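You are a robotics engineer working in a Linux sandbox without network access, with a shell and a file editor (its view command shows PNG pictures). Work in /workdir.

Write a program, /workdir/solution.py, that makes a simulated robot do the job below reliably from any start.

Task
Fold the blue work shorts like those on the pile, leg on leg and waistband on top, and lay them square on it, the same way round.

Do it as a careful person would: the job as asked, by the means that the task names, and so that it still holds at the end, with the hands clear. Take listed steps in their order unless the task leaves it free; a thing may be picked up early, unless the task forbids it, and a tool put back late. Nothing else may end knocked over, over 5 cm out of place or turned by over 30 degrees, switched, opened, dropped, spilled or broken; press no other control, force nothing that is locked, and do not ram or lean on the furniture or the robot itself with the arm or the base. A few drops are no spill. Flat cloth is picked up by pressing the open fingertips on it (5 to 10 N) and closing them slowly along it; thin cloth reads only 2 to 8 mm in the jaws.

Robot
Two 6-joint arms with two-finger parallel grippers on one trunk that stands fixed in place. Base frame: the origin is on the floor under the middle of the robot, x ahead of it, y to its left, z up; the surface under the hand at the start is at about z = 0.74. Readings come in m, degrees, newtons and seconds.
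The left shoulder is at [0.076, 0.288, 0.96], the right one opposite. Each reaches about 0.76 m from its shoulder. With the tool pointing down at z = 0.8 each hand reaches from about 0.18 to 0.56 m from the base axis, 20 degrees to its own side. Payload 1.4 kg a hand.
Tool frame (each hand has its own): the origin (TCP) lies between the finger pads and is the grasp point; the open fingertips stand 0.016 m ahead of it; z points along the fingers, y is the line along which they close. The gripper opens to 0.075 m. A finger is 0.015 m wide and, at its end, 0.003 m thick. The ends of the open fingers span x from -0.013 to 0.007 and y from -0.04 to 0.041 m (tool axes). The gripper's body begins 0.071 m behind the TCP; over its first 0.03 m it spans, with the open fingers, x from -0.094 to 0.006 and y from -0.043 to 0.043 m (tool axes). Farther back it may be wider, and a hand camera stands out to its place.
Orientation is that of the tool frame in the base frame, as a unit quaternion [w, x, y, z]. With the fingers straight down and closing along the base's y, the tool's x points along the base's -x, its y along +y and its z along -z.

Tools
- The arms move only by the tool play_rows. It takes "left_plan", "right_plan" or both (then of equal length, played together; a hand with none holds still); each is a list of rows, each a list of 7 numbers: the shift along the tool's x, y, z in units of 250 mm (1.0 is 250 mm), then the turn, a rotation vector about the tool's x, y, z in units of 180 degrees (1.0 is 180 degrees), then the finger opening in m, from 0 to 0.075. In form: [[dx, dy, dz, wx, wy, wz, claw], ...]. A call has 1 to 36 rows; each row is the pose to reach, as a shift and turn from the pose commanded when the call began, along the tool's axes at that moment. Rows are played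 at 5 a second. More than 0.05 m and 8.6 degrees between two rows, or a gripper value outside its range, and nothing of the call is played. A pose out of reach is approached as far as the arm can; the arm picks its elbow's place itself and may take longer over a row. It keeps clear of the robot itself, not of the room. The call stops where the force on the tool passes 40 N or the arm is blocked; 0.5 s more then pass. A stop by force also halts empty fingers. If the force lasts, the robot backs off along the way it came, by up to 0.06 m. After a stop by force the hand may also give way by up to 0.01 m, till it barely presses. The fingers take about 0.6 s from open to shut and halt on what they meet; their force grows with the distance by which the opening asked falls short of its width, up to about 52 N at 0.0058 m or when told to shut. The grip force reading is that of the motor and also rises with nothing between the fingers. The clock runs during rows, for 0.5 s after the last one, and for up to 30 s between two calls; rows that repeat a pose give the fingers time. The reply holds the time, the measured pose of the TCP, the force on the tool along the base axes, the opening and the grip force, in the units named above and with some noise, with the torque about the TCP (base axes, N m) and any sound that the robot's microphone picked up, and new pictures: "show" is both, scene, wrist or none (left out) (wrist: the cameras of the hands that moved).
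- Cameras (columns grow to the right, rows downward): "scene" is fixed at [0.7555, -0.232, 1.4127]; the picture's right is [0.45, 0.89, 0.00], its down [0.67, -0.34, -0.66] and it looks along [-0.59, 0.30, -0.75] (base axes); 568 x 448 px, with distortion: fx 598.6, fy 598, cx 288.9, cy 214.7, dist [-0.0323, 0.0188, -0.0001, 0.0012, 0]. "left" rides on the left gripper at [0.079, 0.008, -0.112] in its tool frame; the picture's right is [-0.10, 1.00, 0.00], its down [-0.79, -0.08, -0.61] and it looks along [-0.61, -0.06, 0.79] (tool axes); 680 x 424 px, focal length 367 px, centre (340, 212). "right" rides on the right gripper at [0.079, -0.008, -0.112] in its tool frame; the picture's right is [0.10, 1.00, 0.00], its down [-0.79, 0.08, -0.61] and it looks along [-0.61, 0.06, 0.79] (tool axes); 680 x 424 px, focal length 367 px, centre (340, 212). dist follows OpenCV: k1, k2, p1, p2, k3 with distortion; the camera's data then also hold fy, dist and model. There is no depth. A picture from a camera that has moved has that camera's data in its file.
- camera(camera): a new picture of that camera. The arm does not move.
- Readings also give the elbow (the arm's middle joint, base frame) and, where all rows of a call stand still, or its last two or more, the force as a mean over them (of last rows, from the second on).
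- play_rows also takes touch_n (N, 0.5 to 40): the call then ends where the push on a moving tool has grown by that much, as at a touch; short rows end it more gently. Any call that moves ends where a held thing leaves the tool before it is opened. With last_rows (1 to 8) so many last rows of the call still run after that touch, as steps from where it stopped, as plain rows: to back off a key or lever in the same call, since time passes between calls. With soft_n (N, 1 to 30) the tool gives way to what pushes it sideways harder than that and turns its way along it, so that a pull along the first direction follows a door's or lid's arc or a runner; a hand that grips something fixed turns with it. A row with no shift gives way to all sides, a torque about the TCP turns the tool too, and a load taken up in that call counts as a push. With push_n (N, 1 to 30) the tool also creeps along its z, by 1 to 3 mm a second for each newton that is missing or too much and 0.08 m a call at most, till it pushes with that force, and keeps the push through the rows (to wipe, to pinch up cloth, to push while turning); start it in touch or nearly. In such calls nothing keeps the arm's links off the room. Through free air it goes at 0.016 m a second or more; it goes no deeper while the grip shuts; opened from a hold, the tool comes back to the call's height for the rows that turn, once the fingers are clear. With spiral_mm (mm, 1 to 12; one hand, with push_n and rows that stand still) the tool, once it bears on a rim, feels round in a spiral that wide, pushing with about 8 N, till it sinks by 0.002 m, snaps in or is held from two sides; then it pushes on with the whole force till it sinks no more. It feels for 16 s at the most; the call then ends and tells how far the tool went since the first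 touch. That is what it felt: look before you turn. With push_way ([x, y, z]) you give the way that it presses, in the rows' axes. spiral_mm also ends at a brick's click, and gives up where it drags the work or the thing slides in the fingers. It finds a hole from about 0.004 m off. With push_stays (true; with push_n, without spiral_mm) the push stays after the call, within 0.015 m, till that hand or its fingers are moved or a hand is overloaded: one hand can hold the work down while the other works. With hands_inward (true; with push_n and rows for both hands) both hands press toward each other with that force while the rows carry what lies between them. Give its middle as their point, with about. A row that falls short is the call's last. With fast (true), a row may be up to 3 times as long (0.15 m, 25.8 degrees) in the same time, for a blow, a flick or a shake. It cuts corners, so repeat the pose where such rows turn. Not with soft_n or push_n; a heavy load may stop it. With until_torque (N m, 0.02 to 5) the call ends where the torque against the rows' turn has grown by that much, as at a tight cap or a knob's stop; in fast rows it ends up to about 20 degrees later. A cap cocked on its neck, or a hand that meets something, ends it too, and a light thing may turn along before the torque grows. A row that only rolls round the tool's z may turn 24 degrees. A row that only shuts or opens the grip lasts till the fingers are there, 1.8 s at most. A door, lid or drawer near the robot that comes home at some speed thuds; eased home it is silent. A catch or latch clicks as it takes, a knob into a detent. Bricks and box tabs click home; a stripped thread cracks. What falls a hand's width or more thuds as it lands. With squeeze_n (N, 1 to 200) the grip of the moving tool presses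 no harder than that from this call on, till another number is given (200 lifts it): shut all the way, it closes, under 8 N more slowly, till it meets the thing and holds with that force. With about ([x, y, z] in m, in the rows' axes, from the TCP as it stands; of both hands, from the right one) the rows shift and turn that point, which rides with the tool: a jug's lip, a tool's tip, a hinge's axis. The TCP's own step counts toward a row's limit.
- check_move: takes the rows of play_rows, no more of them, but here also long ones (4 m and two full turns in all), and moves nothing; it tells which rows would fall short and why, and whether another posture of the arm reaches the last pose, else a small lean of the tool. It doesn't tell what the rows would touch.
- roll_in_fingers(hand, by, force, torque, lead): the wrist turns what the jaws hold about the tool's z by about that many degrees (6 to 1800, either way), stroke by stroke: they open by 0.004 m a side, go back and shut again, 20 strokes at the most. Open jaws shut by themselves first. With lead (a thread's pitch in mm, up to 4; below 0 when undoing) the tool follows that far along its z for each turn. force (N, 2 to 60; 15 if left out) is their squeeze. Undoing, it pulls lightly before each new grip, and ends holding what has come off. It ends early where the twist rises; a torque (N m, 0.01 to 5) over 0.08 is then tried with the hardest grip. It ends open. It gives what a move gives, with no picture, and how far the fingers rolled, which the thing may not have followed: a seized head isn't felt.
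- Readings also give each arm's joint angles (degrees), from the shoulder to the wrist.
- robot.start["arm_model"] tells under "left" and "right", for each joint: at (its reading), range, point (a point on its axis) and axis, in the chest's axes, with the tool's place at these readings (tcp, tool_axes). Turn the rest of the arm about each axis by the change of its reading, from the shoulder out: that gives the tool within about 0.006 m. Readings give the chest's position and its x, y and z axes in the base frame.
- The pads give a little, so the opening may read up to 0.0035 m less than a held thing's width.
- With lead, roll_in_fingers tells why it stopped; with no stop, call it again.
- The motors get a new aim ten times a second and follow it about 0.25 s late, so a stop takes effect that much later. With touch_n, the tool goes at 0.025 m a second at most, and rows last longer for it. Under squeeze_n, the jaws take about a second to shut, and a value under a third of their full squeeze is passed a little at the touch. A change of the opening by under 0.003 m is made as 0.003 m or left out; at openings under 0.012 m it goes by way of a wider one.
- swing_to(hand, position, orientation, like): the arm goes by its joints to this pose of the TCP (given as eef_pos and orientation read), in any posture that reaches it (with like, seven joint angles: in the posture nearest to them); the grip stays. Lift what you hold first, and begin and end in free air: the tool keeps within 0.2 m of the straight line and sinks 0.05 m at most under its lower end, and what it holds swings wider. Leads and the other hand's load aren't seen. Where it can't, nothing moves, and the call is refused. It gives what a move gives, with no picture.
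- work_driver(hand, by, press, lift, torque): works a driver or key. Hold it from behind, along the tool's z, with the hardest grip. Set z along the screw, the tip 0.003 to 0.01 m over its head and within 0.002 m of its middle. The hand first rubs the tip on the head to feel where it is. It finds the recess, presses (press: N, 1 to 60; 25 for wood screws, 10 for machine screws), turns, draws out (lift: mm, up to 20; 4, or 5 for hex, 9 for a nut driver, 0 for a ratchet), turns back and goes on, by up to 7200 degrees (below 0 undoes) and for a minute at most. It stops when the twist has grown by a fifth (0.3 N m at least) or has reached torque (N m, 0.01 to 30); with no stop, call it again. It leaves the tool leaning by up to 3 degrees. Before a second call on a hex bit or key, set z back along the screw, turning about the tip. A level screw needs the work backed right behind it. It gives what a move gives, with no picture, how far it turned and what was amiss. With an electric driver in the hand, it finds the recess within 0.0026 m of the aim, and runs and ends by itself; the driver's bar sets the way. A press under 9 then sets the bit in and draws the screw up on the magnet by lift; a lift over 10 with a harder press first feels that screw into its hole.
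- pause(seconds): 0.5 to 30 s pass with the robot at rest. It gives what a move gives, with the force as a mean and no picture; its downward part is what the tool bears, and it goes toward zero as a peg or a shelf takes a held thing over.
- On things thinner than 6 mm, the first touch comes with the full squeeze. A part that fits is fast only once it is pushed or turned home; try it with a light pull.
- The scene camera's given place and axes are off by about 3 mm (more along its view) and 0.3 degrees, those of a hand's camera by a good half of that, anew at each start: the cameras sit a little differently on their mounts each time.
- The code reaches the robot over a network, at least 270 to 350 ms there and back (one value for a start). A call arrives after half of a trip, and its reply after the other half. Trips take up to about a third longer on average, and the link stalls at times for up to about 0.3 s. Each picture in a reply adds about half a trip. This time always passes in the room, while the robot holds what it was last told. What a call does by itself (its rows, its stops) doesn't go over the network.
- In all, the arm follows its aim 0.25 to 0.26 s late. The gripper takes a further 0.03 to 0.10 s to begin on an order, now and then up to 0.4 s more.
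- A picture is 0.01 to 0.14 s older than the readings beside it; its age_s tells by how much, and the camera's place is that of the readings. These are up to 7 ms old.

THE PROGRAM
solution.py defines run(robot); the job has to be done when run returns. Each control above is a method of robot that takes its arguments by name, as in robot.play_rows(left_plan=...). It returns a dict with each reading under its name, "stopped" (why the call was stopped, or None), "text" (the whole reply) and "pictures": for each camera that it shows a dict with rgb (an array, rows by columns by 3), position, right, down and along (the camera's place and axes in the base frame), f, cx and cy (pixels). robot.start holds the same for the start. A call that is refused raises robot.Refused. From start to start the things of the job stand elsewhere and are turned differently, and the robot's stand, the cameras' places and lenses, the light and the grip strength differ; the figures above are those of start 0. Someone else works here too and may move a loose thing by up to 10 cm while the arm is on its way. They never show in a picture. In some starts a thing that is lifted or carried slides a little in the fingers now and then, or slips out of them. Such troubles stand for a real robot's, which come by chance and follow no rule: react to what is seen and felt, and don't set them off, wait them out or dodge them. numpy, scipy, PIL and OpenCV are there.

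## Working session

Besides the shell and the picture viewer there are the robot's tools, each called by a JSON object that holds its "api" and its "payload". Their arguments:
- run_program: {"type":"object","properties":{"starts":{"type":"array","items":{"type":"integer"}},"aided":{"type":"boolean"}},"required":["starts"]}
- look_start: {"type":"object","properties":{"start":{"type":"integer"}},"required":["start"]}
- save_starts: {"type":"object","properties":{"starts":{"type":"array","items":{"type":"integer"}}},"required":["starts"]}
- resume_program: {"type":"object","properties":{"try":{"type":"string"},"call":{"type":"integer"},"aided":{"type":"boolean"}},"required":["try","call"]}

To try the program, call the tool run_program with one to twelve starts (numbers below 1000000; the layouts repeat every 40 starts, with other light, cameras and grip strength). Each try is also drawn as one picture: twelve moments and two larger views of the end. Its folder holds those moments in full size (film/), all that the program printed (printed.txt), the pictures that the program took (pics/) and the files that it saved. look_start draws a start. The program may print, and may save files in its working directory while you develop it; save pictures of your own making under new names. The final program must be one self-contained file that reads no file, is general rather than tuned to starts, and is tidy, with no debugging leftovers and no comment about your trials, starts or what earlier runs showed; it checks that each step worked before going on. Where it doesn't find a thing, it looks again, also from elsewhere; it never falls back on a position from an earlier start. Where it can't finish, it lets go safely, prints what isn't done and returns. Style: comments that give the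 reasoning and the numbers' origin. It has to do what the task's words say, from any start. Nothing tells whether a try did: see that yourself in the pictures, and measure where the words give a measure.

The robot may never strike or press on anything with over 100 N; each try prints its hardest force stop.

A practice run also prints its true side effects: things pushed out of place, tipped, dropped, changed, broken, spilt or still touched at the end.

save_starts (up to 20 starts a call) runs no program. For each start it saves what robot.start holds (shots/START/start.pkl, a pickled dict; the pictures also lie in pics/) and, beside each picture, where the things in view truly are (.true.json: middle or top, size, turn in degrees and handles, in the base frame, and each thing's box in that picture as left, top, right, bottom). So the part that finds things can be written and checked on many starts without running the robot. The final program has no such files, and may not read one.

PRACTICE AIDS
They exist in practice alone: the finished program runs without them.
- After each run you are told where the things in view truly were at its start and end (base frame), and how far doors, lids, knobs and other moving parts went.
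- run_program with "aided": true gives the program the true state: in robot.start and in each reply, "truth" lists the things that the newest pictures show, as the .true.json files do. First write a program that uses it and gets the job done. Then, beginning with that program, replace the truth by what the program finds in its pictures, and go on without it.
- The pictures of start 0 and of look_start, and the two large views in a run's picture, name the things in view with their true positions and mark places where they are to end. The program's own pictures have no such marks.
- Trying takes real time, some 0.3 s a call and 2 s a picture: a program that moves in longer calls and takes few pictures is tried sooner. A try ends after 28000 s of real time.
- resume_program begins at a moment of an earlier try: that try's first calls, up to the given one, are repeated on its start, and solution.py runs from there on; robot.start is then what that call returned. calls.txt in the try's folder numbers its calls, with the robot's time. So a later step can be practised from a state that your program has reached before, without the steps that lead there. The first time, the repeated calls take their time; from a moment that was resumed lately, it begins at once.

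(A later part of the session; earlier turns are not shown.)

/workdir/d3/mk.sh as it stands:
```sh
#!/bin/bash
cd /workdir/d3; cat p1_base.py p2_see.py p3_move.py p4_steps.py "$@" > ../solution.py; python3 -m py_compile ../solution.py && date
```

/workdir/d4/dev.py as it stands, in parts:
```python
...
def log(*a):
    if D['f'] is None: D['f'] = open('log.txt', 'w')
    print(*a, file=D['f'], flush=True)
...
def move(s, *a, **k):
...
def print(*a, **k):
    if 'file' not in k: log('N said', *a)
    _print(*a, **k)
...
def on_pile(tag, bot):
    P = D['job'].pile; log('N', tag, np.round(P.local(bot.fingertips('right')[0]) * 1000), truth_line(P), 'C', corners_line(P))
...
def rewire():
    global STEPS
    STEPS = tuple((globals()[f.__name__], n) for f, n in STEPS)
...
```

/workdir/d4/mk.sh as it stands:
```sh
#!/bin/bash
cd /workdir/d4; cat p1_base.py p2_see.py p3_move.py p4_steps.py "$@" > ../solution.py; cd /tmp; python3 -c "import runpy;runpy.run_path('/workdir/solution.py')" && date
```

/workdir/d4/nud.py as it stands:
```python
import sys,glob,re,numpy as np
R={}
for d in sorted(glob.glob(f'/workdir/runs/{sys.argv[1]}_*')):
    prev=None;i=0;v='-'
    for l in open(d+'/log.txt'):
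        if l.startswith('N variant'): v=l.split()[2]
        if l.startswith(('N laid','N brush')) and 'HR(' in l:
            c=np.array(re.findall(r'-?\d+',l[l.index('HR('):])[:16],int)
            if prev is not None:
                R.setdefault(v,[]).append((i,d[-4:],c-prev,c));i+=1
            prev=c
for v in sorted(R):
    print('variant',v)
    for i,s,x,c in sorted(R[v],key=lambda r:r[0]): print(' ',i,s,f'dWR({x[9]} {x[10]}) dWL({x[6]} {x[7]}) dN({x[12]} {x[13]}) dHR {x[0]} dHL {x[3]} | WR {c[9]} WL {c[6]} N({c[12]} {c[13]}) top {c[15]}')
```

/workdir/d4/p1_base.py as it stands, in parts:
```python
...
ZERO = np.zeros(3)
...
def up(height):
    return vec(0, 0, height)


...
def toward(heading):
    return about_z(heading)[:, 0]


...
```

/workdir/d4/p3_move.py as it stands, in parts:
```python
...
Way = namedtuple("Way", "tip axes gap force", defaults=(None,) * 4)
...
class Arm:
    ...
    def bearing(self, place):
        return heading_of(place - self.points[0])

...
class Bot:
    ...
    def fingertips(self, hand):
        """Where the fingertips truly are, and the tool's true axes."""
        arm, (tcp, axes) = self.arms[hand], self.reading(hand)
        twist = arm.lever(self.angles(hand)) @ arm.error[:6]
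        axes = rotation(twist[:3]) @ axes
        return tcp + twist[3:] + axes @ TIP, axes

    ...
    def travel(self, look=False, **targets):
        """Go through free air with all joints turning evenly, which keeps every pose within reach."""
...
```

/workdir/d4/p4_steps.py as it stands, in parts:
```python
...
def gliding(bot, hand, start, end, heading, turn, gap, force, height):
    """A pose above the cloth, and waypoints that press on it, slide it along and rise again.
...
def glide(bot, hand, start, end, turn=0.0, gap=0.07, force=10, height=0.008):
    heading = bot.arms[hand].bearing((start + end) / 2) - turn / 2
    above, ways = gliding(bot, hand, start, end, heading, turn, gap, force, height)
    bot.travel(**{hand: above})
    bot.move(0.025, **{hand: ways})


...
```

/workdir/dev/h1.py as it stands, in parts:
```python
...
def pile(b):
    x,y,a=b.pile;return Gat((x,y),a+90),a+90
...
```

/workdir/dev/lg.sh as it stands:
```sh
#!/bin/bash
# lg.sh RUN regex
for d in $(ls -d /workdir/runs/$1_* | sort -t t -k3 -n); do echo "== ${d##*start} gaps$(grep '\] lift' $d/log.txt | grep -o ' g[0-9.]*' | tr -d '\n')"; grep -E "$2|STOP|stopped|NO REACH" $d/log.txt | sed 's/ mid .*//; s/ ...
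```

View /workdir/pics/m.jpg

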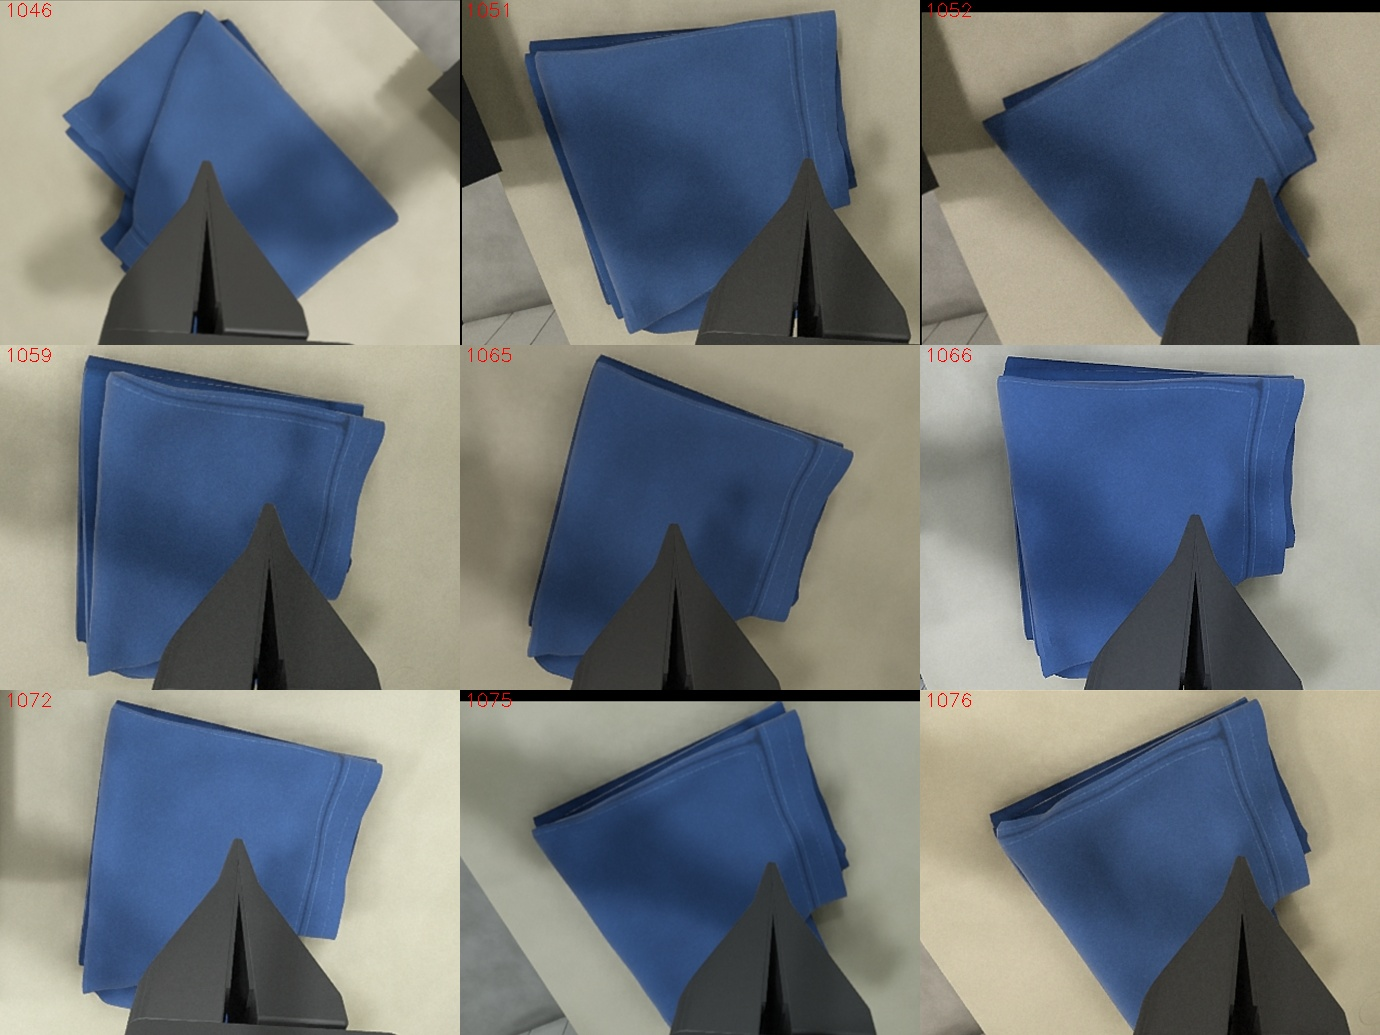

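```bash
cd /workdir/d4; cat stg.py; cat lg.sh; grep -E '^N ' ../runs/039_*1052*/log.txt | cut -c1-200 | head -70
```

```text
# stg.py RUN : mean/sd of true corners at each stage, from the dev logs
import sys,glob,re,numpy as np
for run in sys.argv[1:]:
  print('run',run)
  for tag in ("LEGS.fold_leg","HALF.fold_leg","HALF.fold_band","PAIR.line_up","N end"):
    A=[]
    for d in sorted(glob.glob(f'/workdir/runs/{run}_*')):
        L=[l for l in open(d+'/log.txt') if tag in l and 'HR(' in l]
        if L: A.append(list(map(int,re.findall(r'-?\d+',L[-1][L[-1].index('HR('):]))))
    A=np.array(A);m=np.median(A,0).round().astype(int);s=A.std(0).round().astype(int)
    print(f'{tag:15}',len(A),' '.join(f'{n}({m[3*i]} {m[3*i+1]} {m[3*i+2]})' for i,n in enumerate(['HR','HL','WL','WR','N'])),'top',m[15],'| WL-WR u',(A[:,6]-A[:,9]).tolist())
#!/bin/bash
# lg.sh RUN regex [starts]
for d in $(ls -d /workdir/runs/$1_* | sort -t t -k3 -n); do s=${d##*start}; if [ -n "$3" ] && ! [[ ",$3," == *",$s,"* ]]; then continue; fi
echo "== $s gaps$(grep '^N gap' $d/log.txt | cut -c6- | tr -d '\n')"; grep -E "^N ($2)|STOP|failed" $d/log.txt | sed 's/^N //' | cut -c1-170; done
N conflict slide_to_left_hand FLAT 0.0
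N conflict merit FLAT 0.07
N conflict merit FLAT 0.07
N FLAT.slide_to_left_hand (193 170 4.1) 0.58 0.07 HR(461 -322 5) HL(469 311 2) WL(2 196 5) WR(2 -197 10) N(1 -3 2) top 17
N conflict merit WAIST 0.0
N conflict merit WAIST 0.0
N WAIST.slide_to_left_hand (193 169 4.1) 0.89 0.0 HR(460 -322 5) HL(470 311 2) WL(2 196 5) WR(2 -197 10) N(1 -2 2) top 17
N conflict pinch WAIST 0.0
N gap 4.8
N conflict merit HEM_CORNER 0.0
N conflict merit HEM_CORNER 0.0
N HEM_CORNER.fold_leg (362 -147 56.2) 0.91 0.0 HR(199 -245 4) HL(479 314 2) WL(19 212 30) WR(6 198 8) N(153 321 9) top 32
N conflict merit LEGS 0.0
N conflict merit LEGS 0.0
N LEGS.fold_leg (176 175 3.4) 0.96 0.0 HR(482 -321 4) HL(205 239 2) WL(9 -189 30) WR(13 -208 8) N(3 -16 9) top 32
N conflict pinch HEM_CORNER 0.0
N gap 5.6
N conflict merit HALF 0.0
N conflict merit HALF 0.0
N HALF.fold_leg (184 170 3.3) 0.86 0.0 HR(482 -319 3) HL(470 -283 35) WL(9 -187 32) WR(4 -201 8) N(2 -8 8) top 35
N conflict merit HALF 0.0
N conflict merit HALF 0.0
N HALF.fold_band (229 180 1.9) 1.0 0.0 HR(478 -319 3) HL(469 -312 21) WL(10 -191 32) WR(5 -205 8) N(1 -11 8) top 32
N conflict pinch BAND 0.0
N gap 8.9
N conflict merit LEGS 0.0
N conflict merit LEGS 0.0
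N LEGS.fold_band (49 196 3.4) 0.96 0.0 HR(483 -319 3) HL(473 -309 23) WL(147 -184 198) WR(152 -191 155) N(133 -61 161) top 221
N conflict merit LEGS 0.0
N conflict merit LEGS 0.0
N LEGS.fold_band (49 196 3.4) 0.96 0.0 HR(483 -319 3) HL(473 -309 23) WL(147 -184 198) WR(152 -191 155) N(133 -61 161) top 221
N conflict merit PAIR_WITHOUT_BAND 0.0
N conflict merit PAIR_WITHOUT_BAND 0.0
N PAIR_WITHOUT_BAND.unroll_band (337 198 4.0) 0.76 0.0 HR(192 -307 3) HL(182 -297 22) WL(152 -149 55) WR(139 -166 27) N(108 1 32) top 55
N conflict merit PAIR_WITHOUT_BAND 0.0
N conflict merit PAIR_WITHOUT_BAND 0.0
N PAIR_WITHOUT_BAND.unroll_band (342 199 3.4) 0.76 0.0 HR(191 -307 3) HL(181 -297 22) WL(273 -147 4) WR(258 -155 36) N(252 24 26) top 42
N conflict merit PILE 0.0
N conflict merit PILE 0.08
N PILE.line_up (215 -378 16.4) 0.87 0.0 HR(402 176 3) HL(395 187 22) WL(518 315 3) WR(502 306 28) N(536 486 25) top 36
N conflict merit PAIR 0.0
N conflict merit PAIR 0.01
N PAIR.line_up (162 -78 55.0) 0.8 0.0 HR(187 -322 3) HL(178 -312 22) WL(272 -167 3) WR(257 -178 29) N(260 3 25) top 38
N conflict line_up PAIR 0.0
N conflict line_up PILE 0.0
N path 262.0 -104.0 21.0 -258.0
N start [210.  83.] 36.3 (-1 -281 6) (187 -322 3) (261 8 17) (4 5 5)
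N conflict pinch PAIR_WITHOUT_BAND 0.02
N gap 8.1
N drag [185.  94.  83.] HR(346 92 2) HL(335 96 21) WL(348 272 4) WR(340 239 22) N(254 401 28) top 106 C (207 60 63) (346 92 2) (253 412 13) (29 277 4)
N drag [257. -95.  84.] HR(406 -37 2) HL(395 -40 19) WL(357 136 4) WR(360 101 24) N(229 230 28) top 108 C (281 -117 72) (406 -37 2) (224 240 12) (52 43 6)
N drag [ 117. -187.   77.] HR(291 -203 5) HL(286 -212 34) WL(330 -55 1) WR(321 -81 29) N(292 101 27) top 100 C (108 -203 100) (286 -212 34) (293 108 9) (46 51 16)
N drag [  27. -247.   52.] HR(212 -288 34) HL(196 -292 48) WL(279 -139 36) WR(253 -170 48) N(252 15 56) top 77 C (38 -279 44) (212 -288 34) (255 29 43) (-4 13 35)
N drag [  21. -257.   52.] HR(207 -295 34) HL(190 -300 48) WL(272 -147 36) WR(246 -178 48) N(244 5 61) top 77 C (32 -289 44) (207 -295 34) (248 19 48) (-12 3 35)
N laid [ -29. -267.  127.] HR(207 -295 34) HL(191 -301 48) WL(272 -147 36) WR(246 -178 47) N(244 5 62) top 62 C (1 -273 55) (207 -295 34) (246 19 49) (-12 3 34)
N variant A
N brush [ 164. -154.   98.] HR(207 -295 34) HL(191 -301 48) WL(272 -147 36) WR(248 -177 46) N(244 5 62) top 62 C (1 -273 55) (207 -295 34) (247 20 49) (-12 3 34)
N variant B
N brush [ 164. -156.   99.] HR(207 -295 34) HL(191 -300 48) WL(272 -147 35) WR(248 -176 44) N(244 7 61) top 61 C (1 -273 54) (207 -295 34) (247 20 48) (-12 3 35)
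N variant C
N brush [ 228. -146.   96.] HR(207 -295 34) HL(191 -300 48) WL(272 -146 35) WR(253 -172 44) N(245 11 60) top 61 C (7 -277 45) (207 -295 34) (248 23 45) (-12 3 35)
N top seen [-7  4  4 17] true [-3 10  4] HR(207 -295 34) HL(191 -300 48) WL(272 -146 35) WR(253 -172 44) N(245 11 60) top 61
N truepile [2.  0.3 0.3] [-18.2  12.4  -2.7]
N end (219 -384 18.7) HR(207 -295 34) HL(191 -300 48) WL(272 -146 35) WR(253 -172 44) N(245 11 60) top 61
N c1 (7 -277 45) (207 -295 34) (248 23 45) (-12 3 35)
N said The shorts are folded and lie square on the pile.
```

```bash
cd /workdir/d4; python3 stg.py 031 034 036 039; python3 nud.py 039; for d in ../runs/039_*; do grep -E "^N (truepile|top seen)" $d/log.txt | cut -c1-130 | tr '\n' ' '; echo; done; ls ../runs/039_*1052*/ | head -30
```

```text
run 031
LEGS.fold_leg   12 HR(482 -321 4) HL(200 242 2) WL(14 -190 29) WR(16 -208 8) N(7 -16 10) top 31 | WL-WR u [-2, 0, 3, 1, -1, 3, 1, 10, 2, 0, 3, -5]
HALF.fold_leg   12 HR(478 -319 3) HL(466 -274 31) WL(12 -186 29) WR(2 -200 8) N(3 -6 10) top 32 | WL-WR u [9, 8, 9, 9, 6, 10, 8, 16, 13, 9, 8, 7]
HALF.fold_band  12 HR(476 -318 2) HL(469 -311 20) WL(12 -189 29) WR(3 -200 8) N(2 -7 10) top 29 | WL-WR u [9, 9, 9, 9, 4, 9, 8, 17, 13, 8, 8, 5]
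PAIR.line_up    12 HR(190 -315 2) HL(181 -304 22) WL(270 -166 4) WR(259 -176 26) N(256 7 26) top 32 | WL-WR u [11, 11, 11, 11, 12, 12, 14, 20, 15, 11, 11, 17]
N end           12 HR(200 -305 32) HL(184 -310 44) WL(265 -174 35) WR(247 -196 44) N(258 -13 60) top 63 | WL-WR u [22, 22, 21, 18, 20, 18, 20, 24, 20, 16, 17, 20]
run 034
LEGS.fold_leg   8 HR(482 -320 4) HL(208 247 2) WL(27 -191 31) WR(14 -205 8) N(8 -14 12) top 32 | WL-WR u [11, 21, 14, 20, 15, 16, 16, 11]
HALF.fold_leg   8 HR(477 -319 3) HL(467 -270 34) WL(20 -186 29) WR(0 -196 9) N(3 -4 12) top 36 | WL-WR u [16, 29, 19, 26, 23, 19, 22, 20]
HALF.fold_band  8 HR(476 -317 2) HL(470 -308 22) WL(21 -189 28) WR(0 -198 8) N(3 -6 12) top 28 | WL-WR u [15, 28, 19, 27, 22, 18, 21, 20]
PAIR.line_up    8 HR(192 -317 2) HL(184 -306 24) WL(262 -168 3) WR(254 -182 23) N(256 2 26) top 36 | WL-WR u [9, -1, 7, -5, 17, 8, 13, 14]
N end           8 HR(198 -308 32) HL(190 -308 50) WL(264 -178 35) WR(245 -193 42) N(260 -14 61) top 64 | WL-WR u [14, 10, 15, 7, 22, 14, 18, 21]
run 036
LEGS.fold_leg   8 HR(482 -320 4) HL(198 242 2) WL(16 -191 31) WR(16 -209 8) N(7 -18 10) top 32 | WL-WR u [-5, 14, 7, 9, 1, -3, 3, -1]
HALF.fold_leg   8 HR(472 -322 3) HL(471 -263 32) WL(12 -187 30) WR(1 -198 8) N(0 -5 10) top 33 | WL-WR u [5, 20, 14, 15, 11, 11, 11, 11]
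HALF.fold_band  8 HR(472 -320 3) HL(476 -301 20) WL(13 -188 30) WR(2 -200 8) N(1 -8 11) top 31 | WL-WR u [3, 21, 14, 16, 10, 10, 10, 10]
PAIR.line_up    8 HR(187 -318 3) HL(189 -294 24) WL(267 -168 3) WR(258 -178 26) N(259 6 26) top 34 | WL-WR u [12, 11, 3, 9, 7, 12, 13, 14]
N end           8 HR(197 -308 34) HL(191 -298 54) WL(265 -175 34) WR(248 -193 48) N(260 -9 60) top 63 | WL-WR u [20, 15, 10, 12, 21, 13, 16, 16]
run 039
LEGS.fold_leg   9 HR(482 -321 4) HL(203 240 2) WL(21 -191 29) WR(16 -210 8) N(7 -19 7) top 32 | WL-WR u [0, -2, -4, 8, 4, -1, 0, 7, -5]
HALF.fold_leg   9 HR(478 -319 3) HL(468 -276 31) WL(12 -188 29) WR(4 -201 8) N(2 -8 7) top 33 | WL-WR u [7, 3, 5, 12, 9, 6, 5, 13, 2]
HALF.fold_band  9 HR(477 -318 2) HL(469 -306 21) WL(11 -191 28) WR(5 -201 8) N(2 -10 8) top 29 | WL-WR u [7, 2, 5, 12, 10, 5, 5, 13, 4]
PAIR.line_up    9 HR(190 -318 2) HL(179 -309 22) WL(270 -164 4) WR(257 -178 24) N(259 4 26) top 36 | WL-WR u [18, 15, 15, 7, 11, 12, 14, 15, 12]
N end           9 HR(200 -307 34) HL(183 -311 49) WL(272 -170 34) WR(253 -191 44) N(262 -4 59) top 63 | WL-WR u [16, 19, 19, 14, 14, 18, 12, 21, 20]
variant A
  0 1051 dWR(1 1) dWL(0 1) dN(1 1) dHR 0 dHL 0 | WR 254 WL 275 N(270 -6) top 65
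  0 1052 dWR(2 1) dWL(0 0) dN(0 0) dHR 0 dHL 0 | WR 248 WL 272 N(244 5) top 62
  0 1059 dWR(1 0) dWL(0 0) dN(0 1) dHR 0 dHL 0 | WR 254 WL 273 N(273 -22) top 72
  0 1076 dWR(1 1) dWL(0 0) dN(0 1) dHR 0 dHL 0 | WR 251 WL 274 N(264 -20) top 69
  1 1046 dWR(0 0) dWL(0 0) dN(1 2) dHR 0 dHL 0 | WR 247 WL 266 N(238 19) top 61
  1 1072 dWR(0 0) dWL(0 0) dN(0 0) dHR 0 dHL 0 | WR 248 WL 263 N(256 -7) top 64
  1 1075 dWR(0 0) dWL(0 0) dN(0 1) dHR 0 dHL 0 | WR 245 WL 266 N(263 -18) top 63
  2 1065 dWR(1 0) dWL(0 0) dN(0 1) dHR 0 dHL 0 | WR 253 WL 267 N(258 -4) top 60
  2 1066 dWR(0 0) dWL(0 0) dN(0 0) dHR 0 dHL 0 | WR 254 WL 272 N(262 -13) top 61
variant B
  0 1065 dWR(0 1) dWL(0 0) dN(0 1) dHR 0 dHL 0 | WR 250 WL 266 N(258 -8) top 61
  0 1066 dWR(1 2) dWL(1 1) dN(1 2) dHR 0 dHL 0 | WR 250 WL 271 N(262 -14) top 61
  1 1051 dWR(1 2) dWL(0 0) dN(0 4) dHR 0 dHL 0 | WR 255 WL 275 N(270 -2) top 65
  1 1052 dWR(0 1) dWL(0 0) dN(0 2) dHR 0 dHL 0 | WR 248 WL 272 N(244 7) top 61
  1 1059 dWR(0 0) dWL(0 0) dN(0 0) dHR 0 dHL 0 | WR 254 WL 273 N(273 -22) top 72
  1 1076 dWR(0 0) dWL(0 0) dN(0 1) dHR 0 dHL 0 | WR 251 WL 274 N(264 -19) top 69
  2 1046 dWR(3 4) dWL(0 0) dN(0 3) dHR 0 dHL 0 | WR 250 WL 266 N(238 22) top 61
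  2 1072 dWR(3 2) dWL(0 0) dN(1 3) dHR 0 dHL 0 | WR 251 WL 263 N(257 -4) top 64
  2 1075 dWR(0 0) dWL(0 0) dN(0 1) dHR 0 dHL 0 | WR 245 WL 266 N(263 -17) top 63
variant C
  0 1046 dWR(3 1) dWL(0 0) dN(-1 1) dHR 0 dHL 0 | WR 247 WL 266 N(237 17) top 61
  0 1072 dWR(3 2) dWL(0 0) dN(0 1) dHR 1 dHL 0 | WR 248 WL 263 N(256 -7) top 64
  0 1075 dWR(4 0) dWL(1 1) dN(2 0) dHR 0 dHL 0 | WR 245 WL 266 N(263 -19) top 63
  1 1065 dWR(2 1) dWL(1 0) dN(0 3) dHR 0 dHL 0 | WR 252 WL 267 N(258 -5) top 60
  1 1066 dWR(4 1) dWL(1 0) dN(0 1) dHR 0 dHL 0 | WR 254 WL 272 N(262 -13) top 61
  2 1051 dWR(2 4) dWL(1 0) dN(0 3) dHR 0 dHL 0 | WR 257 WL 276 N(270 1) top 66
  2 1052 dWR(5 4) dWL(0 1) dN(1 4) dHR 0 dHL 0 | WR 253 WL 272 N(245 11) top 61
  2 1059 dWR(6 4) dWL(1 2) dN(1 6) dHR 0 dHL 0 | WR 260 WL 274 N(274 -16) top 71
  2 1076 dWR(3 2) dWL(0 0) dN(1 2) dHR 0 dHL 0 | WR 254 WL 274 N(265 -17) top 68
N top seen [-11   6   4  20] true [-10  11   3] HR(194 -296 34) HL(175 -304 51) WL(266 -143 34) WR(250 -162 40) N(238 22 57) top 6 N truepile [1.8 2.5 0.5] [-17.8   7.7  -2.5] 
N top seen [ 2 -6 -1  7] true [15  0  0] HR(196 -307 30) HL(186 -313 46) WL(276 -175 32) WR(257 -184 55) N(270 1 56) top 66 N truepile [-7.7  4.9 -2.1] [-26.9   2.9  -5.1] 
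N top seen [-7  4  4 17] true [-3 10  4] HR(207 -295 34) HL(191 -300 48) WL(272 -146 35) WR(253 -172 44) N(245 11 60) top 61 N truepile [2.  0.3 0.3] [-18.2  12.4  -2.7] 
N top seen [ 7 -7 -3 13] true [ 9 -4 -3] HR(201 -307 33) HL(182 -313 38) WL(274 -171 41) WR(260 -204 41) N(274 -16 59) top 71 N truepile [1.4 4.2 0.4] [-11.5  16.6  -2.6] 
N top seen [-9 -8 -1 11] true [-8 -2 -2] HR(179 -312 36) HL(171 -311 51) WL(267 -176 34) WR(253 -191 50) N(258 -4 59) top 60 N truepile [2.  2.8 0.2] [-9.4 17.5 -1.8] 
N top seen [-1 -7  0  7] true [ 5 -3  2] HR(200 -307 31) HL(184 -305 52) WL(272 -170 39) WR(254 -196 44) N(262 -13 61) top 61 N truepile [-2.4  2.9 -2.3] [-21.    9.4  -4.3] 
N top seen [-3 -5  1  5] true [ 1  4 -1] HR(198 -305 34) HL(183 -314 46) WL(263 -182 34) WR(251 -189 55) N(257 -4 56) top 64 N truepile [ 0.  -1.  -0.4] [-20.   -1.2  -3.4] 
N top seen [  7 -13   0  13] true [ 5  0 -1] HR(202 -301 33) HL(185 -302 51) WL(266 -169 34) WR(245 -203 48) N(263 -17 59) top 63 N truepile [-2.5  2.7 -0.1] [-19.1   6.4  -2.1] 
N top seen [  1 -12   1  12] true [ 5 -1 -2] HR(203 -312 35) HL(179 -314 49) WL(274 -163 37) WR(254 -201 39) N(265 -17 60) top 68 N truepile [ 3.6 -0.9  0.8] [-12.7   4.1  -2.2] 
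calls.txt
film
film.png
log.txt
pics
printed.txt
s000_init_l.pkl
s001_init_r.pkl
s002_init_s.pkl
s003_survey_l.pkl
s004_survey_r.pkl
s005_survey_l.pkl
s006_survey_r.pkl
s007_survey_l.pkl
s008_survey_r.pkl
s009_slidetolefthand_l.pkl
s010_slidetolefthand_r.pkl
s011_slidetolefthand_l.pkl
s012_slidetolefthand_r.pkl
s013_foldwaist_l.pkl
s014_foldleg_l.pkl
s015_foldleg_r.pkl
s016_foldleg_l.pkl
s017_foldleg_l.pkl
s018_foldleg_r.pkl
s019_foldband_l.pkl
s020_foldband_r.pkl
s021_foldband_l.pkl
s022_foldband_r.pkl
s023_unrollband_l.pkl
```

```bash
cd /workdir/d4; diff old10/p4_033.py p4_steps.py; cat > x6.py <<'EOF'
def smooth_top(bot, job):
    k = int(bot.robot.start['pictures']['scene']['position'][0] * 1e4) % 3
    force = (1.5, 3.0, 5.0)[k]
    on_pile('laid', bot); log('N variant', force)
    start, way = job.pile(0.205, -0.15), toward(job.pile.heading + 50)
    above, ways = gliding(bot, "right", start, start + 0.02 * way, bot.arms["right"].bearing(start), 0, 0.0, force, 0.039)
    bot.travel(right=above)
    bot.move(0.025, right=ways[:2] + [Way()])
    p0 = bot.fingertips("right")[0]; on_pile('press', bot)
    for _ in range(5):
        gone = (bot.fingertips("right")[0] - p0) @ way
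        if gone > 0.011:
            break
        bot.move(0.01, right=[Way(bot.goal["right"].tip + (0.015 - gone) * way), Way()])
        on_pile('stroke', bot); log('N gone', round((bot.goal["right"].tip - start) @ way * 1000), round((bot.fingertips("right")[0] - p0) @ way * 1000), np.round(bot.reply['right_wrist_force']))
    tip = bot.goal["right"].tip
    tip = tip + ((bot.fingertips("right")[0] - tip) @ way) * way
    bot.move(0.025, right=[Way(tip, force=ZERO), Way(tip + up(0.06))])
    on_pile('lifted', bot)
rewire()
EOF
./mk.sh dev.py x6.py; python3 dry.py 19 2>&1 | tail -5
```

```text
110c110
< def glide(bot, hand, start, end, turn=0.0, gap=0.07, force=10):
---
> def glide(bot, hand, start, end, turn=0.0, gap=0.07, force=10, height=0.008):
112c112
<     above, ways = gliding(bot, hand, start, end, heading, turn, gap, force, 0.008)
---
>     above, ways = gliding(bot, hand, start, end, heading, turn, gap, force, height)
434a435,440
> def smooth_top(bot, job):
>     """Brush the top layer toward the waistband, too lightly to move those below."""
>     for start, end in (((0.05, -0.215), (0.24, -0.145)), ((0.05, -0.13), (0.24, -0.09))):
>         glide(bot, "right", job.pile(*start), job.pile(*end), gap=0.0, force=0.5, height=0.042)
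> 
> 
457a464
>          (smooth_top, "smoothing the top"),
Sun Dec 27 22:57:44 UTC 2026
start 19
The shorts are folded and lie square on the pile.
  clock 214 0
```

{"api": "run_program", "payload": {"starts": [1046,1051,1052,1059,1065,1066,1072,1075,1076], "aided": true}}

```text
start 1046: the program ran to its end; ended at 223 s after 71 calls; force stops 0; side effects: none; picture: runs/040_start1046/film.png
truly, at the start (base frame, m): blue work shorts middle [0.426, 0.0, 0.743], its own corners (two of the hem, then the upper outer ends) [[0.685, -0.3, 0.746], [0.641, 0.333, 0.746], [0.171, 0.181, 0.747], [0.199, -0.211, 0.751]], the middle of its top edge [0.185, -0.017, 0.742], 100% lying open; folded blue shorts middle [0.388, -0.521, 0.764], turned -95.0 degrees; folded blue shorts middle [0.369, -0.514, 0.748], turned -98.0 degrees
truly, at the end (base frame, m): blue work shorts middle [0.373, -0.498, 0.781], its own corners (two of the hem, then the upper outer ends) [[0.443, -0.68, 0.773], [0.425, -0.684, 0.783], [0.527, -0.542, 0.773], [0.509, -0.56, 0.781]], the middle of its top edge [0.522, -0.376, 0.8], 31% lying open; folded blue shorts middle [0.388, -0.521, 0.764], turned -95.0 degrees; folded blue shorts middle [0.369, -0.514, 0.748], turned -98.0 degrees
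The shorts are folded and lie square on the pile.

start 1051: the program ran to its end; ended at 219 s after 70 calls; force stops 0; side effects: none; picture: runs/040_start1051/film.png
truly, at the start (base frame, m): blue work shorts middle [0.426, 0.05, 0.743], its own corners (two of the hem, then the upper outer ends) [[0.685, -0.25, 0.746], [0.641, 0.383, 0.746], [0.171, 0.231, 0.747], [0.199, -0.161, 0.751]], the middle of its top edge [0.185, 0.033, 0.742], 100% lying open; folded blue shorts middle [0.333, -0.494, 0.764], turned -89.0 degrees; folded blue shorts middle [0.313, -0.497, 0.748], turned -92.0 degrees
truly, at the end (base frame, m): blue work shorts middle [0.325, -0.487, 0.782], its own corners (two of the hem, then the upper outer ends) [[0.413, -0.658, 0.761], [0.397, -0.66, 0.79], [0.476, -0.526, 0.775], [0.454, -0.543, 0.787]], the middle of its top edge [0.464, -0.364, 0.8], 30% lying open; folded blue shorts middle [0.332, -0.494, 0.764], turned -89.0 degrees; folded blue shorts middle [0.313, -0.497, 0.748], turned -92.0 degrees
The shorts are folded and lie square on the pile.

start 1052: the program ran to its end; ended at 217 s after 70 calls; force stops 0; side effects: none; picture: runs/040_start1052/film.png
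truly, at the start (base frame, m): blue work shorts middle [0.426, 0.05, 0.743], its own corners (two of the hem, then the upper outer ends) [[0.685, -0.25, 0.746], [0.641, 0.383, 0.746], [0.171, 0.231, 0.747], [0.199, -0.161, 0.751]], the middle of its top edge [0.185, 0.033, 0.742], 100% lying open; folded blue shorts middle [0.393, -0.484, 0.764], turned -71.0 degrees; folded blue shorts middle [0.37, -0.479, 0.748], turned -74.0 degrees
truly, at the end (base frame, m): blue work shorts middle [0.366, -0.468, 0.781], its own corners (two of the hem, then the upper outer ends) [[0.51, -0.596, 0.774], [0.496, -0.603, 0.79], [0.525, -0.44, 0.774], [0.513, -0.472, 0.78]], the middle of its top edge [0.45, -0.299, 0.802], 31% lying open; folded blue shorts middle [0.393, -0.484, 0.764], turned -71.0 degrees; folded blue shorts middle [0.37, -0.479, 0.748], turned -74.0 degrees
The shorts are folded and lie square on the pile.

start 1059: the program ran to its end; ended at 238 s after 72 calls; force stops 0; side effects: none; picture: runs/040_start1059/film.png
truly, at the start (base frame, m): blue work shorts middle [0.476, -0.1, 0.743], its own corners (two of the hem, then the upper outer ends) [[0.735, -0.4, 0.746], [0.691, 0.233, 0.746], [0.221, 0.081, 0.747], [0.249, -0.311, 0.751]], the middle of its top edge [0.235, -0.117, 0.742], 100% lying open
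truly, at the end (base frame, m): blue work shorts middle [0.461, -0.605, 0.781], its own corners (two of the hem, then the upper outer ends) [[0.475, -0.794, 0.773], [0.455, -0.789, 0.789], [0.589, -0.688, 0.782], [0.561, -0.716, 0.781]], the middle of its top edge [0.64, -0.547, 0.801], 31% lying open; folded blue shorts middle [0.466, -0.62, 0.764], turned -109.0 degrees; folded blue shorts middle [0.458, -0.604, 0.748], turned -112.0 degrees
The shorts are folded and lie square on the pile.

start 1065: the program ran to its end; ended at 225 s after 71 calls; force stops 0; side effects: none; picture: runs/040_start1065/film.png
truly, at the start (base frame, m): blue work shorts middle [0.426, 0.0, 0.743], its own corners (two of the hem, then the upper outer ends) [[0.685, -0.3, 0.746], [0.641, 0.333, 0.746], [0.171, 0.181, 0.747], [0.199, -0.211, 0.751]], the middle of its top edge [0.185, -0.017, 0.742], 100% lying open; folded blue shorts middle [0.449, -0.497, 0.748], turned -114.0 degrees; folded blue shorts middle [0.454, -0.515, 0.764], turned -112.0 degrees
truly, at the end (base frame, m): blue work shorts middle [0.439, -0.492, 0.781], its own corners (two of the hem, then the upper outer ends) [[0.44, -0.681, 0.776], [0.433, -0.678, 0.79], [0.562, -0.589, 0.774], [0.552, -0.592, 0.795]], the middle of its top edge [0.624, -0.42, 0.797], 30% lying open; folded blue shorts middle [0.449, -0.497, 0.748], turned -114.0 degrees
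The shorts are folded and lie square on the pile.

start 1066: the program ran to its end; ended at 218 s after 70 calls; force stops 0; side effects: none; picture: runs/040_start1066/film.png
truly, at the start (base frame, m): blue work shorts middle [0.426, 0.0, 0.743], its own corners (two of the hem, then the upper outer ends) [[0.685, -0.3, 0.746], [0.641, 0.333, 0.746], [0.171, 0.181, 0.747], [0.199, -0.211, 0.751]], the middle of its top edge [0.185, -0.017, 0.742], 100% lying open; folded blue shorts middle [0.401, -0.494, 0.764], turned -97.0 degrees; folded blue shorts middle [0.383, -0.486, 0.748], turned -99.0 degrees
truly, at the end (base frame, m): blue work shorts middle [0.385, -0.474, 0.781], its own corners (two of the hem, then the upper outer ends) [[0.437, -0.656, 0.774], [0.429, -0.654, 0.792], [0.537, -0.53, 0.773], [0.515, -0.547, 0.783]], the middle of its top edge [0.544, -0.364, 0.801], 31% lying open; folded blue shorts middle [0.383, -0.486, 0.748], turned -99.0 degrees
The shorts are folded and lie square on the pile.

start 1072: the program ran to its end; ended at 230 s after 73 calls; force stops 0; side effects: none; picture: runs/040_start1072/film.png
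truly, at the start (base frame, m): blue work shorts middle [0.426, 0.1, 0.743], its own corners (two of the hem, then the upper outer ends) [[0.685, -0.2, 0.746], [0.641, 0.433, 0.746], [0.171, 0.281, 0.747], [0.199, -0.111, 0.751]], the middle of its top edge [0.185, 0.083, 0.742], 100% lying open; folded blue shorts middle [0.403, -0.397, 0.764], turned -91.0 degrees; folded blue shorts middle [0.383, -0.397, 0.748], turned -94.0 degrees
truly, at the end (base frame, m): blue work shorts middle [0.378, -0.377, 0.781], its own corners (two of the hem, then the upper outer ends) [[0.47, -0.548, 0.774], [0.456, -0.56, 0.779], [0.526, -0.415, 0.774], [0.508, -0.431, 0.789]], the middle of its top edge [0.515, -0.251, 0.8], 31% lying open; folded blue shorts middle [0.403, -0.397, 0.764], turned -91.0 degrees; folded blue shorts middle [0.383, -0.397, 0.748], turned -94.0 degrees
The shorts are folded and lie square on the pile.

start 1075: the program ran to its end; ended at 234 s after 73 calls; force stops 0; side effects: none; picture: runs/040_start1075/film.png
truly, at the start (base frame, m): blue work shorts middle [0.476, -0.1, 0.743], its own corners (two of the hem, then the upper outer ends) [[0.735, -0.4, 0.746], [0.691, 0.233, 0.746], [0.221, 0.081, 0.747], [0.249, -0.311, 0.751]], the middle of its top edge [0.235, -0.117, 0.742], 100% lying open
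truly, at the end (base frame, m): blue work shorts middle [0.39, -0.618, 0.782], its own corners (two of the hem, then the upper outer ends) [[0.505, -0.766, 0.778], [0.479, -0.77, 0.799], [0.544, -0.632, 0.774], [0.53, -0.651, 0.785]], the middle of its top edge [0.509, -0.471, 0.798], 30% lying open; folded blue shorts middle [0.413, -0.632, 0.764], turned -81.0 degrees; folded blue shorts middle [0.396, -0.631, 0.748], turned -83.0 degrees
The shorts are folded and lie square on the pile.

start 1076: the program ran to its end; ended at 231 s after 72 calls; force stops 0; side effects: none; picture: runs/040_start1076/film.png
truly, at the start (base frame, m): blue work shorts middle [0.476, -0.1, 0.743], its own corners (two of the hem, then the upper outer ends) [[0.735, -0.4, 0.746], [0.691, 0.233, 0.746], [0.221, 0.081, 0.747], [0.249, -0.311, 0.751]], the middle of its top edge [0.235, -0.117, 0.742], 100% lying open
truly, at the end (base frame, m): blue work shorts middle [0.428, -0.616, 0.782], its own corners (two of the hem, then the upper outer ends) [[0.545, -0.775, 0.772], [0.524, -0.776, 0.793], [0.583, -0.611, 0.775], [0.568, -0.655, 0.781]], the middle of its top edge [0.544, -0.48, 0.798], 31% lying open; folded blue shorts middle [0.447, -0.63, 0.764], turned -79.0 degrees; folded blue shorts middle [0.43, -0.628, 0.748], turned -82.0 degrees
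The shorts are folded and lie square on the pile.
```

```bash
cd /workdir/d4; cat > nud2.py <<'EOF'
import sys,glob,re,numpy as np
for d in sorted(glob.glob(f'/workdir/runs/{sys.argv[1]}_*')):
    c0=None;o=d[-4:]
    for l in open(d+'/log.txt'):
        if l.startswith('N variant'): o+=' var '+' '.join(l.split()[2:])
        if l.startswith('N gone'): o+=' cmd/gone '+'/'.join(l.split()[2:4])
        if l.startswith(('N laid','N press','N stroke','N lifted','N brush')) and 'HR(' in l:
            c=np.array(re.findall(r'-?\d+',l[l.index('HR('):])[:16],int);t=re.findall(r'-?\d+',l[:l.index('HR(')])
            if c0 is None: c0=c;o+=f' WR({c[9]} {c[10]}) WL({c[6]} {c[7]}) N({c[12]} {c[13]})';continue
            x=c-c0;o+=f'\n     {l.split()[1]:6} tip({" ".join(t)}) dWR({x[9]} {x[10]} {x[11]}) dWL({x[6]} {x[7]}) dN({x[12]} {x[13]}) dH {x[0]} {x[3]} top {c[15]}'
    print(o)
EOF
python3 nud2.py 040
```

```text
1046 WR(250 -183) WL(272 -158) N(252 -1) var 5.0
     press  tip(205 -148 39) dWR(-1 -1 5) dWL(-1 -1) dN(0 0) dH 0 0 top 62
     stroke tip(208 -145 38) dWR(0 1 1) dWL(0 0) dN(0 1) dH 0 0 top 62 cmd/gone 15/4
     stroke tip(212 -141 38) dWR(2 4 1) dWL(1 0) dN(1 7) dH 0 0 top 61 cmd/gone 26/11
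     stroke tip(215 -138 37) dWR(4 7 2) dWL(0 1) dN(0 10) dH 0 0 top 61 cmd/gone 30/14
     lifted tip(213 -137 94) dWR(6 6 0) dWL(0 1) dN(1 9) dH 0 0 top 62
1051 WR(240 -205) WL(266 -186) N(262 -27) var 1.5
     press  tip(207 -150 41) dWR(0 1 0) dWL(0 0) dN(0 -1) dH 0 0 top 62
     stroke tip(212 -143 40) dWR(1 3 -1) dWL(0 0) dN(1 1) dH 0 1 top 63 cmd/gone 15/8
     stroke tip(216 -138 40) dWR(3 6 1) dWL(0 0) dN(1 5) dH 0 1 top 64 cmd/gone 22/15
     lifted tip(213 -136 95) dWR(3 4 2) dWL(0 0) dN(1 4) dH 0 1 top 63
1052 WR(248 -182) WL(272 -153) N(247 2) var 1.5
     press  tip(207 -150 39) dWR(-1 0 0) dWL(-1 0) dN(0 0) dH 0 0 top 62
     stroke tip(213 -142 39) dWR(0 2 0) dWL(0 0) dN(0 1) dH 1 0 top 62 cmd/gone 15/10
     stroke tip(216 -138 39) dWR(1 4 0) dWL(0 0) dN(0 3) dH 1 0 top 62 cmd/gone 20/15
     lifted tip(213 -137 96) dWR(2 3 0) dWL(0 0) dN(0 3) dH 1 1 top 62
1059 WR(251 -210) WL(270 -172) N(272 -24) var 1.5
     press  tip(204 -150 45) dWR(0 1 1) dWL(-1 1) dN(-1 0) dH 0 0 top 64
     stroke tip(209 -146 44) dWR(1 1 0) dWL(0 1) dN(-1 1) dH 0 0 top 64 cmd/gone 15/7
     stroke tip(216 -139 44) dWR(2 4 1) dWL(0 1) dN(0 4) dH 0 0 top 63 cmd/gone 23/16
     lifted tip(213 -139 97) dWR(2 4 0) dWL(0 1) dN(0 3) dH 0 0 top 64
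1065 WR(250 -188) WL(261 -176) N(254 -4) var 3.0
     press  tip(203 -150 41) dWR(-4 0 3) dWL(-1 1) dN(0 0) dH 0 0 top 63
     stroke tip(206 -146 40) dWR(-2 1 1) dWL(-1 1) dN(0 1) dH 0 0 top 62 cmd/gone 15/5
     stroke tip(210 -141 39) dWR(0 5 1) dWL(1 0) dN(1 6) dH 0 0 top 62 cmd/gone 25/11
     stroke tip(213 -138 40) dWR(2 7 2) dWL(1 0) dN(0 9) dH 1 0 top 64 cmd/gone 29/15
     lifted tip(210 -140 93) dWR(4 6 1) dWL(1 0) dN(1 8) dH 1 0 top 62
1066 WR(248 -193) WL(270 -170) N(257 -8) var 3.0
     press  tip(205 -149 37) dWR(-1 1 4) dWL(0 0) dN(1 0) dH 0 0 top 61
     stroke tip(209 -143 36) dWR(0 3 3) dWL(0 0) dN(1 2) dH 0 0 top 61 cmd/gone 15/7
     stroke tip(213 -137 36) dWR(2 7 4) dWL(1 2) dN(1 5) dH 0 0 top 61 cmd/gone 23/14
     lifted tip(212 -138 94) dWR(4 5 1) dWL(1 2) dN(0 5) dH 0 0 top 61
1072 WR(232 -189) WL(253 -168) N(242 -7) var 5.0
     press  tip(207 -151 38) dWR(0 1 -3) dWL(0 0) dN(0 0) dH 0 0 top 62
     stroke tip(209 -147 37) dWR(1 2 -4) dWL(1 0) dN(0 0) dH 0 0 top 62 cmd/gone 15/4
     stroke tip(213 -141 37) dWR(6 8 -3) dWL(1 0) dN(0 3) dH 0 0 top 62 cmd/gone 26/11
     lifted tip(211 -142 93) dWR(4 4 1) dWL(1 0) dN(0 2) dH 0 0 top 62
1075 WR(236 -191) WL(255 -172) N(247 -9) var 5.0
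     press  tip(205 -150 42) dWR(0 1 0) dWL(0 1) dN(0 0) dH 0 0 top 67
     stroke tip(207 -147 41) dWR(0 2 0) dWL(0 1) dN(0 0) dH 0 0 top 67 cmd/gone 15/3
     stroke tip(210 -143 41) dWR(1 4 1) dWL(1 2) dN(0 2) dH 0 0 top 66 cmd/gone 27/8
     stroke tip(214 -138 41) dWR(4 7 1) dWL(1 3) dN(1 6) dH 0 0 top 66 cmd/gone 33/14
     lifted tip(212 -138 97) dWR(4 6 1) dWL(1 3) dN(1 5) dH 0 0 top 67
1076 WR(249 -202) WL(272 -158) N(257 -23) var 1.5
     press  tip(205 -150 45) dWR(-1 2 1) dWL(-1 0) dN(0 0) dH 0 0 top 65
     stroke tip(209 -146 45) dWR(0 1 1) dWL(0 0) dN(0 1) dH 0 0 top 65 cmd/gone 15/5
     stroke tip(217 -137 44) dWR(0 4 1) dWL(0 0) dN(0 2) dH 0 1 top 65 cmd/gone 25/18
     lifted tip(214 -137 98) dWR(0 3 1) dWL(0 0) dN(0 1) dH 0 0 top 65
```

```bash
cd /workdir/d4; cat > x6.py <<'EOF'
def smooth_top(bot, job):
    k = int(bot.robot.start['pictures']['scene']['position'][0] * 1e4) % 3
    length = (0.032, 0.04, 0.048)[k]
    on_pile('laid', bot); log('N variant', length)
    start = job.pile(0.195, -0.155)
    glide(bot, "right", start, start + length * toward(job.pile.heading + 25), gap=0.0, force=4, height=0.039)
rewire()
EOF
./mk.sh dev.py x6.py; python3 dry.py 19 2>&1 | tail -3
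```

```text
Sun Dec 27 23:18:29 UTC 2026
start 19
The shorts are folded and lie square on the pile.
  clock 212 0
```

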